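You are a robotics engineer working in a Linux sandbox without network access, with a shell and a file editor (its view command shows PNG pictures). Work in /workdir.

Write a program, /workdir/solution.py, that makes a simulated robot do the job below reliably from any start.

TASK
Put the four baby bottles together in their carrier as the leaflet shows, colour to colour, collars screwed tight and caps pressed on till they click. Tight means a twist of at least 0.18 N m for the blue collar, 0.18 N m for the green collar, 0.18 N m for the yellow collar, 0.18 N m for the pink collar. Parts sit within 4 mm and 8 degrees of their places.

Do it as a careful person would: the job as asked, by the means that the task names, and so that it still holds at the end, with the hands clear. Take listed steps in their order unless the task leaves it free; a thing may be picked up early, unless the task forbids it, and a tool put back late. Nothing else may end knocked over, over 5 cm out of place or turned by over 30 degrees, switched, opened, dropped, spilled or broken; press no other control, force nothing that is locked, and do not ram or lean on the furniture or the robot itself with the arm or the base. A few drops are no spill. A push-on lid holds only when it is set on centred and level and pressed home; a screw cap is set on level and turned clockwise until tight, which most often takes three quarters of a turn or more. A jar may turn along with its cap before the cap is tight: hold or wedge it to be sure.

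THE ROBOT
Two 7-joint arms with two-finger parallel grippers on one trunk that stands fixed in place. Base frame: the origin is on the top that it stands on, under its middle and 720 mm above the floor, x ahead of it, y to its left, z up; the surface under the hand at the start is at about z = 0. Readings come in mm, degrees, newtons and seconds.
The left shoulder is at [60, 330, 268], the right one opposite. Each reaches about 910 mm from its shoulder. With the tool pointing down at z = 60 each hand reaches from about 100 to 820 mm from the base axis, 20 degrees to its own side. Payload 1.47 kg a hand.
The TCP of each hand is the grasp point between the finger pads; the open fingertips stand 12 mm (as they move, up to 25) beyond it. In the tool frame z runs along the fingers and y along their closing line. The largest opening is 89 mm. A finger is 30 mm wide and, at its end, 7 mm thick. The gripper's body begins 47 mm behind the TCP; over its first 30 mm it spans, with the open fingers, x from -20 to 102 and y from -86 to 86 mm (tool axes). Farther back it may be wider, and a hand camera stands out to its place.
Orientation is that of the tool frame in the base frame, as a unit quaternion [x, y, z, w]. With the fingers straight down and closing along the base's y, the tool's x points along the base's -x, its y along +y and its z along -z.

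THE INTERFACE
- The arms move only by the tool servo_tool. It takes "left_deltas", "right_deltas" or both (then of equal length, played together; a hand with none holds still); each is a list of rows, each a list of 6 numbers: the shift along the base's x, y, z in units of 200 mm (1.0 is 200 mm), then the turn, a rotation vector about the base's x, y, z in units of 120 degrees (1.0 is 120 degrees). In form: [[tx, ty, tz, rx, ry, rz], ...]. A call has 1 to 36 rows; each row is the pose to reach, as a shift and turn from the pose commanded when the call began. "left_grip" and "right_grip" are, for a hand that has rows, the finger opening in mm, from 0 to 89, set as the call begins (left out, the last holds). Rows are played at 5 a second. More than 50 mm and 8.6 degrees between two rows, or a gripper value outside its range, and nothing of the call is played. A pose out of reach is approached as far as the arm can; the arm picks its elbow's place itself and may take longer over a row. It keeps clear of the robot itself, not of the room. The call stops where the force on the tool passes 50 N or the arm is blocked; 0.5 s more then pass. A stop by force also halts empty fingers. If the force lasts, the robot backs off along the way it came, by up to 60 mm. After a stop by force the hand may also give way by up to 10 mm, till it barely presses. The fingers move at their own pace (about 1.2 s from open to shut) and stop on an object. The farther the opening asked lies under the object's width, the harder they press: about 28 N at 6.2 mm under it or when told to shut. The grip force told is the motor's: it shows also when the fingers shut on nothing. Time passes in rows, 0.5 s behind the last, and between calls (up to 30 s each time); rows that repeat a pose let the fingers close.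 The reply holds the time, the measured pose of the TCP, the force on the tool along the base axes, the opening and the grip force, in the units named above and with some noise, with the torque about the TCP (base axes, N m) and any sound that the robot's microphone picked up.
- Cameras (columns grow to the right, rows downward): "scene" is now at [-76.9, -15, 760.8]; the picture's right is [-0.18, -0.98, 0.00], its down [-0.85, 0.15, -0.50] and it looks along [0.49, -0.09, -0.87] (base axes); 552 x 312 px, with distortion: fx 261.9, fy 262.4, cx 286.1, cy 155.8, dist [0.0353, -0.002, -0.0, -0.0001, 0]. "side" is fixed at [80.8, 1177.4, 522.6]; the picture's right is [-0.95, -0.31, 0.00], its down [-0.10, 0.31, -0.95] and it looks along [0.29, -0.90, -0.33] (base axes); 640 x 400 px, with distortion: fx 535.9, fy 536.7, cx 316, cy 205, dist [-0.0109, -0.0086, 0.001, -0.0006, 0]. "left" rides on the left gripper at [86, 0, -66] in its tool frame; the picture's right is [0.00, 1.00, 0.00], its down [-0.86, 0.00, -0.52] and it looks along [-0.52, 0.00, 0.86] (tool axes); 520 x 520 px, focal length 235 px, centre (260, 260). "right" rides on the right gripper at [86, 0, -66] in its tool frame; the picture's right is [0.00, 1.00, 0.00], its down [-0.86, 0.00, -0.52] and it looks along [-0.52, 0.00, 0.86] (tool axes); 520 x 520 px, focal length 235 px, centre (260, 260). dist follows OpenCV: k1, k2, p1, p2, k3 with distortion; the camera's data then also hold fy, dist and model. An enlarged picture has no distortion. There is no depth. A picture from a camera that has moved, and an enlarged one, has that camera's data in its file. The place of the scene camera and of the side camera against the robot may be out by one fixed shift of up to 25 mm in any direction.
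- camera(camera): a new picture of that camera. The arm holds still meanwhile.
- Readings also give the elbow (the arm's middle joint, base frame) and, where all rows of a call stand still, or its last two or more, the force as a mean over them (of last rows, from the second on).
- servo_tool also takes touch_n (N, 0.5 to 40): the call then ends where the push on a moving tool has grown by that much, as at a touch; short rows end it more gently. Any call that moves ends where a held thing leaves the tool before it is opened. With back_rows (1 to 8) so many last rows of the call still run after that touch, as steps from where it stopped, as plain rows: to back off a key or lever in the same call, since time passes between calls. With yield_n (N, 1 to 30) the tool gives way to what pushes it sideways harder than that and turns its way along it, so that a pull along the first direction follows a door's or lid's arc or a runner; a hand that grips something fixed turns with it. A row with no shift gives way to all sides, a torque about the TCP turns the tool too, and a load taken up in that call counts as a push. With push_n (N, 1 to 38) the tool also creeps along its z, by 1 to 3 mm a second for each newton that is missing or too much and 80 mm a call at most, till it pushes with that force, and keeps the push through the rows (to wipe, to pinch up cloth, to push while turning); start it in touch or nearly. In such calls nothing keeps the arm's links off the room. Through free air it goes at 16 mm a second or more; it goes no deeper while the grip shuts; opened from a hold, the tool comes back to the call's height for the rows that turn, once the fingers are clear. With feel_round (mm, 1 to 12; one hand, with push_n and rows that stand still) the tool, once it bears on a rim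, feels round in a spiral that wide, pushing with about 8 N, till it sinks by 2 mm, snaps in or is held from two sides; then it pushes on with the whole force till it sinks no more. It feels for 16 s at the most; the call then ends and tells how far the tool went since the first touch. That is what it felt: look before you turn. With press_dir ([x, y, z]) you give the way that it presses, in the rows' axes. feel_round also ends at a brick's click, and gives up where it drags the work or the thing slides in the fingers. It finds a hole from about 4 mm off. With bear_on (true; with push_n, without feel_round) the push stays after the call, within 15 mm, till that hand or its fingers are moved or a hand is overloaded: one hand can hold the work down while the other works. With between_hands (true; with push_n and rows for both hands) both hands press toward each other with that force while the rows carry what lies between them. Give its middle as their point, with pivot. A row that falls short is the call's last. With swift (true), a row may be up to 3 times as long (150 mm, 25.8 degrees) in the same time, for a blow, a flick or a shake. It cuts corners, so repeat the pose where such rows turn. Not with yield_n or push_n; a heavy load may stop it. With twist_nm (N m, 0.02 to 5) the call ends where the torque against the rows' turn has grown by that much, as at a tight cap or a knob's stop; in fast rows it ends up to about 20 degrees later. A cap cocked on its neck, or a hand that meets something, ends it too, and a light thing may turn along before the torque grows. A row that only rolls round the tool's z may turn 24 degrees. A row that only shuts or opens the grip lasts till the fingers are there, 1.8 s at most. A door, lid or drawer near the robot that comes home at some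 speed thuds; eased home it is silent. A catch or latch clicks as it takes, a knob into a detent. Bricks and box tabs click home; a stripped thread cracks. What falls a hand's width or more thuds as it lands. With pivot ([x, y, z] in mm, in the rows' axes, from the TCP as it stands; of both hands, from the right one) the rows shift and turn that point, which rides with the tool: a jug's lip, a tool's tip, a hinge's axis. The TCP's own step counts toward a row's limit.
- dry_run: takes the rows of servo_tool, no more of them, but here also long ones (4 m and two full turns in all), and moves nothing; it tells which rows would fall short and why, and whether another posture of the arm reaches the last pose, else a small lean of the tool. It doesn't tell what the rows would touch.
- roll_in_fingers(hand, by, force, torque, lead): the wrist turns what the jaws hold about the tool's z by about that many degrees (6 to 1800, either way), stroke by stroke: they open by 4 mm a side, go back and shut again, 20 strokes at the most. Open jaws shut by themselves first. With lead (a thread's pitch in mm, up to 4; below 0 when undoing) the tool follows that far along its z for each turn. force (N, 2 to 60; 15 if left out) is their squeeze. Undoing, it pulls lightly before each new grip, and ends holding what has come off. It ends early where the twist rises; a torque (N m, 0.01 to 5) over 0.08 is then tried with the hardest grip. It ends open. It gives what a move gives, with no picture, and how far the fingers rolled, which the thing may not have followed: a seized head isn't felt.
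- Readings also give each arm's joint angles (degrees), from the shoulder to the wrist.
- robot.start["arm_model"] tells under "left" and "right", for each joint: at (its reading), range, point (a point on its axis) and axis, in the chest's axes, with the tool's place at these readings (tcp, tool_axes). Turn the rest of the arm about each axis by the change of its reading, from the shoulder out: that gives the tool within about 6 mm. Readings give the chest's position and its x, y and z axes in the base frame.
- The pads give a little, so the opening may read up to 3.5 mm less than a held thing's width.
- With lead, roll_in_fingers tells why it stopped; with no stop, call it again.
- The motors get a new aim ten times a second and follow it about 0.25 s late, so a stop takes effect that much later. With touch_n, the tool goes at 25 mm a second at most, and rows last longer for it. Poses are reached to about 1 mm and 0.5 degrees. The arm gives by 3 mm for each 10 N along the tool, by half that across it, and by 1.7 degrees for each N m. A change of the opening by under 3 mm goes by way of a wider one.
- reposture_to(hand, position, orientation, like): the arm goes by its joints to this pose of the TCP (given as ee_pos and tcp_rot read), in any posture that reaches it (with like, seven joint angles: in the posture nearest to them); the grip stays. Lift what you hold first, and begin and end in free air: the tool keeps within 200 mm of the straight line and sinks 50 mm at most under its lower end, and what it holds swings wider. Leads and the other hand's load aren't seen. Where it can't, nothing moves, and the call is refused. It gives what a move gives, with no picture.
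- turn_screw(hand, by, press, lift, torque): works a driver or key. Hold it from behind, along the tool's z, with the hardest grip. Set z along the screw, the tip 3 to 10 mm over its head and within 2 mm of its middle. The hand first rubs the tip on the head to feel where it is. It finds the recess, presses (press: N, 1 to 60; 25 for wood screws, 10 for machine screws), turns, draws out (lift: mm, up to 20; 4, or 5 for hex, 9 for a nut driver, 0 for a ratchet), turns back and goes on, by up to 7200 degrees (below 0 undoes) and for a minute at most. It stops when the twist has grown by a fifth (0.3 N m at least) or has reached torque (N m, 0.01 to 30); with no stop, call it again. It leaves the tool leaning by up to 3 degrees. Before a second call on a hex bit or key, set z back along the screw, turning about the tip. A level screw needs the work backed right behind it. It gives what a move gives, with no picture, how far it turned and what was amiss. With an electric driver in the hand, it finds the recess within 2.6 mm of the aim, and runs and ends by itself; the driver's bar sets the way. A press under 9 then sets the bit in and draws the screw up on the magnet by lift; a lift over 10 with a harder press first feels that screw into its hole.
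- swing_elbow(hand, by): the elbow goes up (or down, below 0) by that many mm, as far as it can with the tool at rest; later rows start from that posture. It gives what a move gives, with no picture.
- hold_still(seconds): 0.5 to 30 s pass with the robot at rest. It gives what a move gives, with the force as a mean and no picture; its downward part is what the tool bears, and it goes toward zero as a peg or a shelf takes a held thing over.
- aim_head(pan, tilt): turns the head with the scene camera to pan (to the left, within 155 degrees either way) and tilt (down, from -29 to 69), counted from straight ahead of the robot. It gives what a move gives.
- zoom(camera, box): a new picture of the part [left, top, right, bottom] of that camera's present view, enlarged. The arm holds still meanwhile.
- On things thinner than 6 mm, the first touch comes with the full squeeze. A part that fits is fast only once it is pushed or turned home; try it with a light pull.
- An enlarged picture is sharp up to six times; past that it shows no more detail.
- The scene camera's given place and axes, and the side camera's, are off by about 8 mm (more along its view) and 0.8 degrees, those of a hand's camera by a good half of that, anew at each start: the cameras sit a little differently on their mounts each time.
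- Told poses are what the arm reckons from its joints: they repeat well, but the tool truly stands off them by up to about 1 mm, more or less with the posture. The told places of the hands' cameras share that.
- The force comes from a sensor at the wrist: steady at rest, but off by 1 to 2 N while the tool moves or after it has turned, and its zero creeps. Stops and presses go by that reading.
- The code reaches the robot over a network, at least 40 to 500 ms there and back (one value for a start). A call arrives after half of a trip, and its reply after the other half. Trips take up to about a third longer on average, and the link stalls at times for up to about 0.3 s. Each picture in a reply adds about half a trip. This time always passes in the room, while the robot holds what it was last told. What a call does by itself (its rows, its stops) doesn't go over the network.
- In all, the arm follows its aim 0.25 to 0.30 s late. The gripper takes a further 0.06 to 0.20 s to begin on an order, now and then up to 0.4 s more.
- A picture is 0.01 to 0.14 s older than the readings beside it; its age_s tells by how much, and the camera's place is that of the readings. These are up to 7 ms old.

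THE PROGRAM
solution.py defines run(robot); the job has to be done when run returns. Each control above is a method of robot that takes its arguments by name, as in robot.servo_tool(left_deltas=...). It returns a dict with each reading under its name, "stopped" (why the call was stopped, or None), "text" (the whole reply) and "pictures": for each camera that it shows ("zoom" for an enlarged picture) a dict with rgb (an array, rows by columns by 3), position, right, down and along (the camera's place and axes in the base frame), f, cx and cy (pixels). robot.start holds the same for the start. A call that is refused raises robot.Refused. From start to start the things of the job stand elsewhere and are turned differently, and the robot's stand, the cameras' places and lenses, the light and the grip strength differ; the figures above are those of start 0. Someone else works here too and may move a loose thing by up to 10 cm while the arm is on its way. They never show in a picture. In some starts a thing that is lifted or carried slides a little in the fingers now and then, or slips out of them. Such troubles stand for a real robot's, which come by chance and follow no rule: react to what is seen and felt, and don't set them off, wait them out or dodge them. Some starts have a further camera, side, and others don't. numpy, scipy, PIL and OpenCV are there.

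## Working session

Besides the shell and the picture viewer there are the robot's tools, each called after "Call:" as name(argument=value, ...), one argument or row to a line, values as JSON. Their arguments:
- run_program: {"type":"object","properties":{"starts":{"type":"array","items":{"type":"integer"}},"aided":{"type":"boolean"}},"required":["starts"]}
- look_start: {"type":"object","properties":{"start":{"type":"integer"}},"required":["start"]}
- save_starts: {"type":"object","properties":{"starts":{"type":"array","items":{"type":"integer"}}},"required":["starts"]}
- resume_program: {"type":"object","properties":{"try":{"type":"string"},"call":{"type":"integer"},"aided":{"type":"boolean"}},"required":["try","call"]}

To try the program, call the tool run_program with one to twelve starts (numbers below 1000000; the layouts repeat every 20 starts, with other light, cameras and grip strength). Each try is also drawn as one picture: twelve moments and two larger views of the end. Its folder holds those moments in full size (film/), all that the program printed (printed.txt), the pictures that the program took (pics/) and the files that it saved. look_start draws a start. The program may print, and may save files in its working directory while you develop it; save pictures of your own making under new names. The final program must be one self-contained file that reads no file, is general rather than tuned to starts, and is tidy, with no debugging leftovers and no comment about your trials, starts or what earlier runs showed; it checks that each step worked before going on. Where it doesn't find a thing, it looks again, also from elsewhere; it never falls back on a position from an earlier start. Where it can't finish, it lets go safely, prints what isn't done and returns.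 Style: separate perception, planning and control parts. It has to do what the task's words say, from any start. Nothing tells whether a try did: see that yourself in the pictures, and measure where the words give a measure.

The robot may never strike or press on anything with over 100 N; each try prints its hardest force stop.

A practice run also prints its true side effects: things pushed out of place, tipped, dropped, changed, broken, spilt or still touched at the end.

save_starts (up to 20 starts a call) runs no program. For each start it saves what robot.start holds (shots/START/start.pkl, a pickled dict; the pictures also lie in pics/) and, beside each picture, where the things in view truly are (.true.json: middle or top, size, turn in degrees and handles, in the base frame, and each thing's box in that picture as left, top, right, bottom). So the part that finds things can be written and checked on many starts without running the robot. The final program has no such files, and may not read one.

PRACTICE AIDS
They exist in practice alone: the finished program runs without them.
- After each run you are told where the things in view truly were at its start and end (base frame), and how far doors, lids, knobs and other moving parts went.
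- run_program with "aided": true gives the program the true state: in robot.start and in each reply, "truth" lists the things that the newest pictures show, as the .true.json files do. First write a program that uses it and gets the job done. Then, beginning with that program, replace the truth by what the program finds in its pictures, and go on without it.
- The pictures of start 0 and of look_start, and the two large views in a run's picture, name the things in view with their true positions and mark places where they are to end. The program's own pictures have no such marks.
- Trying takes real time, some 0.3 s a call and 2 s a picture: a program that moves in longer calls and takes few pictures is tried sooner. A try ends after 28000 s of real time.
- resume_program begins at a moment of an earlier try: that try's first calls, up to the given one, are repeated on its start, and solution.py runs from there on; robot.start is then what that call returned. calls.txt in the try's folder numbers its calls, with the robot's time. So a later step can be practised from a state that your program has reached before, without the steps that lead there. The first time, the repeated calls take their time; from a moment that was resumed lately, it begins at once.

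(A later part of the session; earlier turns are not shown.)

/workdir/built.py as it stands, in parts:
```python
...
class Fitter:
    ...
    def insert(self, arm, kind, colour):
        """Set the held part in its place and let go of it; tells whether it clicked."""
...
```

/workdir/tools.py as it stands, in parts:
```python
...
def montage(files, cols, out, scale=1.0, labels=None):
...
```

```bash
cd /workdir && python - <<'E'
import sys; sys.path.insert(0,'.')
import tools, numpy as np, cv2
from PIL import Image
ims=[];lab=[]
for s in (2,4,10,12,13,19):
    im=np.array(Image.open(f'shots/{s}/pics/000_scene.png').convert('RGB'))
    c=im[40:240,330:552]; ims.append(cv2.resize(c,None,fx=2,fy=2,interpolation=cv2.INTER_CUBIC)); lab.append(f'L{s}')
tools.montage(ims,3,'view/a.png',1,lab)
E
./pw 019_start39 20 45 right
```

```text
['39 #22', '39 #26']
```

View /workdir/view/a.png

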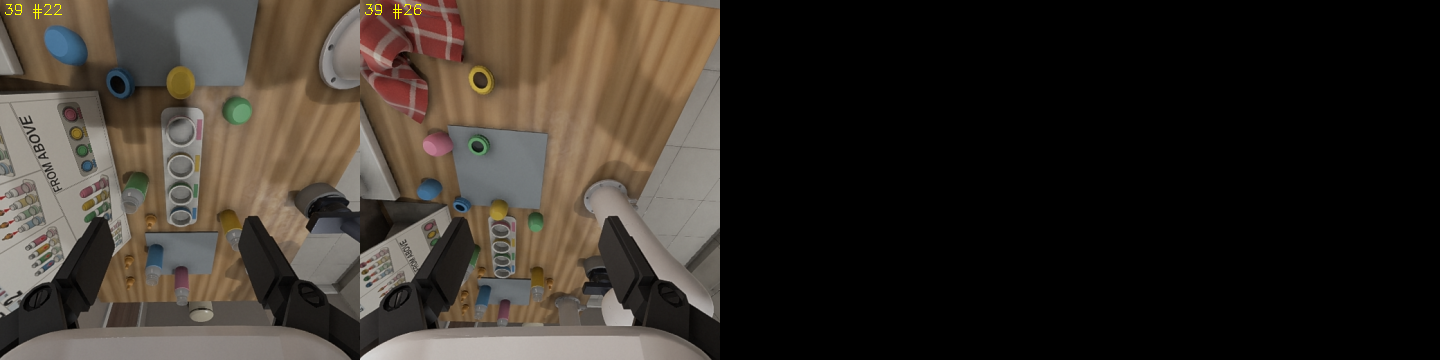

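```bash
cd /workdir && ./sm 019_start39 | head -20; ls runs/019_start39/pics | grep png | tr '\n' ' ' | cut -c1-1500; ./pw 019_start39 55 130 right
```

```text
#90 [124] survey -> carrier [372.3 -69.9 0. ] 90.1 leaflet [534.9 -54.7 0. ] missing [('collar', 'pink')] [('left', array([-4.9, 0. , 9.7]), array([-0.1, 0. , 0.1])), ('r
000_left.png 000_right.png 000_scene.png 000_side.png 008_right.png 012_right.png 015_right.png 019_right.png 022_right.png 026_right.png 032_left.png 035_left.png 039_left.png 042_left.png 046_left.png 049_left.png 053_left.png 054_zoom.png 062_left.png 063_zoom.png 066_left.png 067_zoom.png 071_left.png 072_zoom.png 078_right.png 079_zoom.png 083_right.png 084_zoom.png 087_right.png 088_zoom.png 092_right.png 093_zoom.png 097_right.png 100_right.png 104_right.png 107_right.png 126_right.png 129_right.png 133_right.png 136_right.png 150_right.png 153_right.png 157_right.png 160_right.png 174_right.png 177_right.png 180_right.png 184_right.png 
['39 #78', '39 #83', '39 #87', '39 #92', '39 #97', '39 #100', '39 #104', '39 #107', '39 #126', '39 #129']
```

View /workdir/view/a.png

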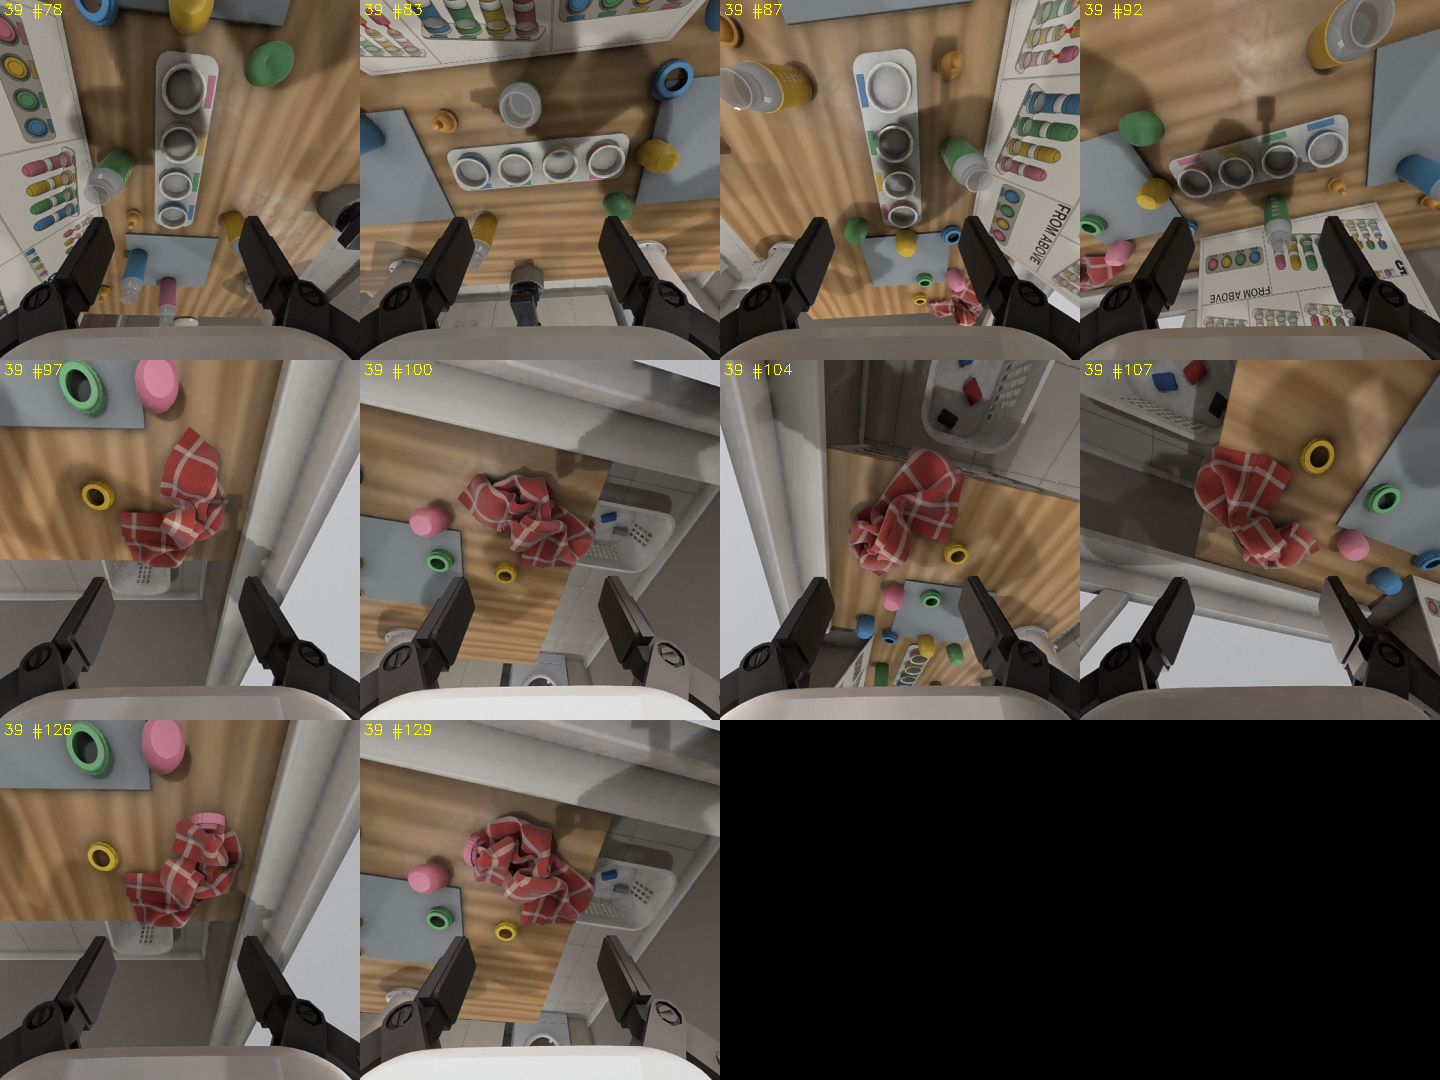

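```bash
cd /workdir && cat src/b_fit.py | sed -n 1,304p; cat src/shapes.txt
```

```text
# ======================================================================================
# Perception
# ======================================================================================


def soft_step(x, width):
    return np.clip(0.5 + x / (2 * width), 0, 1)


def tones(rgb):
    """Log brightness, redness and yellowness of each pixel."""
    r, g, b = np.log(cv2.GaussianBlur(rgb.astype(np.float32), (0, 0), 0.6) + 6).transpose(2, 0, 1)
    return np.dstack([(r + g + b) / 3, r - g, (r + g) / 2 - b])


def wood_tone(pictures):
    """The table's colour in a camera's pictures, against which all other colours are judged."""
    chroma = np.concatenate([tones(p["rgb"])[:300:3, ::3, 1:].reshape(-1, 2) for p in pictures])
    red, yellow = chroma.T
    return np.median(chroma[(red > 0.1) & (red < 0.55) & (yellow > 0.25) & (yellow < 0.95)], 0)


def disc(diameter):
    return cv2.getStructuringElement(cv2.MORPH_ELLIPSE, (int(diameter) | 1,) * 2)


def patches(mask, seeds):
    """The connected pieces of a mask that hold a seed."""
    labels, _ = ndimage.label(mask)
    return np.isin(labels, labels[seeds > 0]) & (mask > 0)


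def cloth_mask(tone, stripe):
    """The towel's pixels: its red, and the mixtures of red and white next to that; a stripe is so many pixels wide."""
    _, red, yellow = cv2.GaussianBlur(tone, (0, 0), 0.3 + stripe / 25).transpose(2, 0, 1)
    stray = np.abs(yellow + 0.25 - 0.57 * red)
    mixed = np.uint8((red > -0.03) & (stray < 0.08) | (red > 0.42) & (stray < 0.14))
    cloth = patches(cv2.morphologyEx(mixed, cv2.MORPH_OPEN, disc(stripe / 4)), cv2.erode(mixed & (red > 0.42), disc(stripe)))
    return np.uint8(ndimage.binary_fill_holes(cv2.morphologyEx(np.uint8(cloth), cv2.MORPH_CLOSE, disc(stripe))))


def paint_shares(tone):
    """How surely each pixel has each paint or is glass, from its hue against the wood's; last, its lightness."""
    light, red, yellow = tone.transpose(2, 0, 1)
    off_grey = red - 0.52 * yellow
    rich = soft_step(yellow - 0.19, 0.1)
    reddish = soft_step(red - 0.17 * yellow + 0.005, 0.04)
    return np.dstack([
        soft_step(-0.6 * red - 0.8 * yellow - 0.69, 0.13) * soft_step(-yellow - 0.5, 0.08),
        soft_step(-off_grey - 0.22, 0.12) * soft_step(yellow + 0.5, 0.08) * soft_step(-red - 0.2, 0.06),
        rich * (1 - reddish) * soft_step(red + 0.25, 0.05),
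        soft_step(off_grey - 0.19, 0.1) * soft_step(-yellow - 0.02, 0.07),
        rich * reddish * soft_step(0.12 + 0.3 * yellow - red, 0.05),
        soft_step(-yellow - 0.22, 0.08) * soft_step(yellow + 0.85, 0.1) * soft_step(0.16 - np.abs(off_grey), 0.05),
        light / 0.6]).astype(np.float32)


def camera_axes(picture):
    return Rotation.from_matrix(np.array([picture["right"], picture["down"], picture["along"]]).T).as_matrix()


class Lens:
    """One hand's camera: how it rides on the tool, how far it is off that, and its colour cast."""

    def __init__(self, picture, tool):
        position, rotation = tool
        self.place = (np.array(picture["position"]) - position) @ rotation
        self.axes = rotation.T @ camera_axes(picture)
        self.focal, self.width = picture["f"], len(picture["rgb"])
        self.error = np.zeros(6)
        self.wood = wood_tone([picture])

    def on(self, tool):
        """The camera's place and axes for a pose of the tool."""
        position, rotation = tool
        eye = position + rotation @ (self.place + self.axes @ self.error[:3])
        return eye, rotation @ self.axes @ Rotation.from_rotvec(self.error[3:]).as_matrix()

    def frame(self, tool, points):
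        """The square of the picture that holds the points."""
        eye, axes = self.on(tool)
        local = (points - eye) @ axes
        pixels = np.clip(self.width / 2 + self.focal * local[:, :2] / np.maximum(local[:, 2:], 1), 0, self.width)
        half = max(np.ptp(pixels, axis=0).max(), self.width / 6) / 2
        middle = np.clip((pixels.min(0) + pixels.max(0)) / 2, half, self.width - half)
        return [*map(float, middle - half), *map(float, middle + half)]


class View:
    """A picture from a hand camera, with the means to go between it and the room."""

    def __init__(self, picture, lens, tcp, opening):
        self.picture, self.lens, self.opening = picture, lens, opening
        self.tool = (np.array(tcp, float), camera_axes(picture) @ lens.axes.T)
        self.focal = picture["f"]
        self.centre = np.array([picture["cx"], picture["cy"]]) - 0.5
        self.extent = np.array(picture["rgb"].shape[1::-1])
        self.remount()
        self.recolour()

    def recolour(self):
        """Take over the lens's present colour cast."""
        self.tones = tones(self.picture["rgb"])
        self.tones[..., 1:] -= self.lens.wood
        self.cloth = cloth_mask(self.tones, min(8 * self.focal / self.eye[2], 40))
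        self.paints = paint_shares(self.tones) * (1 - self.cloth[..., None])

    def remount(self):
        """Take over the lens's present correction."""
        self.eye, self.axes = self.lens.on(self.tool)
        self.open = self._unobstructed()

    def _unobstructed(self):
        mask = np.ones(self.extent[::-1], np.uint8)
        position, rotation = self.tool
        pick = np.array(np.meshgrid([0, 1], [0, 1], [0, 1])).reshape(3, -1).T
        for low, high in gripper_boxes(self.opening)[:-3]:
            corners = np.where(pick, high + 0.7, low - 0.7) @ rotation.T + position
            if self.depth(corners).min() > 3:
                hull = cv2.convexHull(np.clip(self.project(corners), -2e4, 2e4).astype(np.int32))
                cv2.fillConvexPoly(mask, hull, 0)
        return mask

    def depth(self, points):
        return (points - self.eye) @ self.axes[:, 2]

    def project(self, points):
        local = (points - self.eye) @ self.axes
        depth = local[..., 2:]
        return np.where(depth > 1, self.centre + self.focal * local[..., :2] / np.maximum(depth, 1), -1e4)

    def sample(self, image, pixels, smooth=True):
        grid = pixels.reshape(-1, pixels.shape[-2], 2).astype(np.float32)
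        mode = cv2.INTER_LINEAR if smooth else cv2.INTER_NEAREST
        return cv2.remap(image, grid, None, mode).reshape(pixels.shape[:-1] + image.shape[2:])

    def sees(self, points):
        return self.sample(self.open, self.project(points), smooth=False) > 0

    def shows_cloth(self, points):
        return self.sample(self.cloth, self.project(points), smooth=False) > 0


@dataclass
class Scan:
    """How much like each predicted edge the picture looks, at a row of offsets across it."""
    view: View
    points: np.ndarray
    gradients: np.ndarray
    offsets: np.ndarray
    response: np.ndarray
    paint: np.ndarray
    contrast: np.ndarray
    inside: np.ndarray

    REACH = 9
    BAND = 2


def scan_edges(view, body, others, step):
    """Search the picture across the body's visible edges, in steps of so many mm."""
    distance = np.linalg.norm(body.middle - view.eye)
    if view.depth(body.middle) < 0.3 * distance:
        return None
    reliance = np.clip(step, 0.3, 1.0)
    step = max(step, 0.6 * view.depth(body.middle) / view.focal)
    edges = body.edges(view.eye, float(np.clip(np.round(2.5 * step), 2.5, 5.0)))
    edges = edges[view.sees(edges.points) & ~view.shows_cloth(edges.points + 2 * edges.inward)]
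    edges = edges[~blocked(edges.points, view.eye, others)]
    if len(edges.points) < 8:
        return None
    pixels = view.project(edges.points)
    across = unit(view.project(edges.points + 0.1 * edges.tangents) - pixels)[:, ::-1] * [1, -1]
    inward = ((view.project(edges.points + 0.1 * edges.inward) - pixels) * across).sum(1)
    across *= np.where(inward > 0, -1, 1)[:, None]
    local = (edges.points - view.eye) @ view.axes
    gradients = np.c_[across, -(across * local[:, :2]).sum(1) / local[:, 2]] @ view.axes.T
    ticks = np.arange(-Scan.REACH - Scan.BAND, Scan.REACH + Scan.BAND + 1) * step
    line = pixels[:, None] + (across * view.focal / local[:, 2:])[:, None] * ticks[:, None]

    def jump(values):
        count, band = 2 * Scan.REACH + 1, Scan.BAND
        return sum(values[:, k:k + count] - values[:, band + 1 + k:band + 1 + k + count] for k in range(band)) / band

    painted = (edges.paint != UNPAINTED) & (edges.paint != GLASS)
    share = np.take_along_axis(view.sample(view.paints, line), edges.paint[:, None, None], 2)[..., 0]
    contrast = np.clip(jump(share), -1, 1) * painted[:, None]
    change = np.linalg.norm(jump(view.sample(view.tones, line)) * [1.0, 2.0, 1.6], axis=2)
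    change = change / (change + 0.1 + 0.15 * min(step, 1.0))
    inside = ndimage.uniform_filter1d(share, 3, axis=1)[:, :2 * Scan.REACH + 1].clip(0, 1)
    trust = painted[:, None] * reliance
    response = trust * (change * (0.25 + 0.75 * inside) + 0.8 * contrast) + (1 - trust) * 0.7 * change
    clear = ndimage.minimum_filter1d(view.sample(view.open, line, smooth=False), 2 * Scan.BAND + 1, axis=1)
    response = np.maximum(response, 0) * clear[:, Scan.BAND:-Scan.BAND]
    return Scan(view, edges.points, gradients, ticks[Scan.BAND:-Scan.BAND], response, edges.paint, contrast, inside)


def match_edges(scan, expected, window):
    """The offset of the best edge near the expected one, and the weight it deserves."""
    step = scan.offsets[1] - scan.offsets[0]
    nearness = np.exp(-0.5 * ((scan.offsets - expected[:, None]) / (window * step)) ** 2)
    padded = np.pad(scan.response, ((0, 0), (1, 1)), constant_values=np.inf)
    peaks = (scan.response >= padded[:, :-2]) & (scan.response > padded[:, 2:])
    rating = scan.response * peaks * nearness
    best = np.clip(rating.argmax(1), 1, len(scan.offsets) - 2)
    rows = np.arange(len(best))
    before, peak, after = (scan.response[rows, best + k] for k in (-1, 0, 1))
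    found = scan.offsets[best] + step * np.clip(0.5 * (after - before) / (2 * peak - before - after + 1e-6), -1, 1)
    weight = np.minimum(rating[rows, best], 0.8) / (1 + ((found - expected) / (0.5 * window * step)) ** 2)
    return found, weight / (2.5 * step) ** 2


def solve_edges(scans, jacobians, stiffness, pull):
    """The small motion that lays the predicted edges on the seen ones, against a Gaussian prior."""
    motion = np.zeros(len(pull))
    for window in (7, 5, 3.5, 2.5, 2, 2):
        normal, target = stiffness.copy(), stiffness @ pull
        for scan, jacobian in zip(scans, jacobians):
            found, weight = match_edges(scan, jacobian @ motion, window)
            normal += (jacobian.T * weight) @ jacobian
            target += (jacobian.T * weight) @ found
        motion = np.linalg.solve(normal, target)
    return motion


def motion_jacobian(scan, pivot):
    return np.c_[scan.gradients, np.cross(scan.points - pivot, scan.gradients)]


def looseness(shift, turn, frame=np.eye(3)):
    """A prior's stiffness from how far (mm, degrees) a body may be off along and about frame's axes."""
    stiffness = np.zeros((6, 6))
    stiffness[:3, :3] = frame / np.broadcast_to(shift, 3) ** 2 @ frame.T
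    stiffness[3:, 3:] = frame / np.radians(np.broadcast_to(turn, 3)) ** 2 @ frame.T
    return stiffness


def nudged(body, motion):
    """The body after a small shift and a turn about its middle."""
    rotation = Rotation.from_rotvec(motion[3:]).as_matrix()
    return body.moved(rotation, body.middle + motion[:3] - rotation @ body.middle)


def fit_body(views, body, others, stiffness, steps):
    """Move the body till its edges lie on those in the pictures, searching ever more finely."""
    total = np.zeros(6)
    for step in steps:
        scans = [s for s in (scan_edges(v, body, others, step) for v in views) if s]
        if not scans:
            break
        motion = solve_edges(scans, [motion_jacobian(s, body.middle) for s in scans], stiffness, -total)
        body = nudged(body, motion)
        total += motion
    return body



SNUG = 0.33


def snugness(view, body, others):
    """How exactly the body's edges lie on those in a close picture."""
    scan = scan_edges(view, body, others, 0.25)
    if not scan:
        return 0.0
    peaks = scan.response >= ndimage.maximum_filter1d(scan.response, 5, axis=1)
    return float((np.minimum(scan.response, 0.55) * peaks * np.exp(-0.5 * (scan.offsets / 0.45) ** 2)).max(1).mean())


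def fit_closely(view, guess, others, stiffness):
    """Fit a part to one close picture, starting from many leans and depths, which such a picture tells worst."""
    def rating(part):
        motion = np.r_[part.middle - guess.middle, np.cross(guess.axis, part.axis)]
        return snugness(view, part, others) - 0.006 * min(np.sqrt(motion @ stiffness @ motion), 4)

    def best_near(part, leans, depths, steps, *extra):
        starts = [nudged(part, np.r_[depth * ray, lean * hinge]) for lean, depth in product(leans, depths)]
        return max((fit_body([view], start, others, stiffness, steps) for start in [*starts, *extra]), key=rating)

    ray, rough = unit(guess.middle - view.eye), (1.2, 0.6, 0.4, 0.3)
    hinge = unit(np.cross(guess.axis, ray)) * np.radians(min(200 / guess.size, 6))
    best = best_near(guess, range(-3, 4), (0, -5, 5), rough, guess.upright())
    for _ in range(2):
        if snugness(view, best, others) < SNUG:
            best = best_near(fit_body([view], best, others, stiffness, (2.5, 1.5)), range(-5, 6), (0, -8, 8), rough, best)
    return best_near(best, (-0.4, 0, 0.4), (0, -2, 2), (0.4, 0.3, 0.2, 0.2))


ALL_WAYS = [UP, -UP] + [about(heading(360 * k / count), tilt) @ UP
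                        for tilt, count in ((50, 8), (88, 12), (115, 10)) for k in range(count)]


def fit_any_way(view, guess, others, stiffness):
    """Fit a part to one close picture, whichever way it points; the guess has the benefit of the doubt."""
    def promise(part):
        return snugness(view, part, others) + 0.15 * weigh([view], part, others, 1.0).score

    first = fit_closely(view, guess, others, stiffness)
    turned = [fit_body([view], first.pointing(axis), others, looseness(8, 15), (2.5, 1.5, 0.8, 0.5)) for axis in ALL_WAYS]
    starts = [first.pointing(-first.axis), *sorted(turned, key=promise)[-3:]]
    rivals = [fit_closely(view, start, others, stiffness) for start in starts]
    return max([first, *rivals], key=lambda part: snugness(view, part, others) + 0.025 * (part is first))

SHAPES = {
    "bottle": Shape([(23.5, 0), (25.5, 3), (25.5, 76.5), (24.0, 76.5), (24.0, 79), (22.6, 84), (17.0, 93.5), (17.2, 110)],
                    painted=(0, 76.5), top_bore=15.3, foot_bore=20.5, bare=GLASS),
    "teat": Shape([(12.1, 0), (14.5, 3), (14.5, 7), (17.5, 7), (17.5, 10), (13.2, 10), (13.2, 19), (11.6, 24), (8.8, 27.3),
                   (5.7, 29.3), (4.9, 35), (5.7, 38.5), (5.0, 41.3), (1.5, 43.7)]),
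    "collar": Shape([(24.6, 0), (24.6, 12), (21.5, 12), (21.5, 17.9), (20.4, 19)], top_bore=14.3, foot_bore=20.0),
    "cap": Shape([(24.65, 0), (24.75, 26.4), (22.05, 38), (15.9, 46)], foot_bore=22.0),
}
WELL = Shape([(31.0, 0), (31.0, 8.3), (31.0, 19.1), (31.0, 22)], painted=(8.3, 19.1), top_bore=28.4)
```

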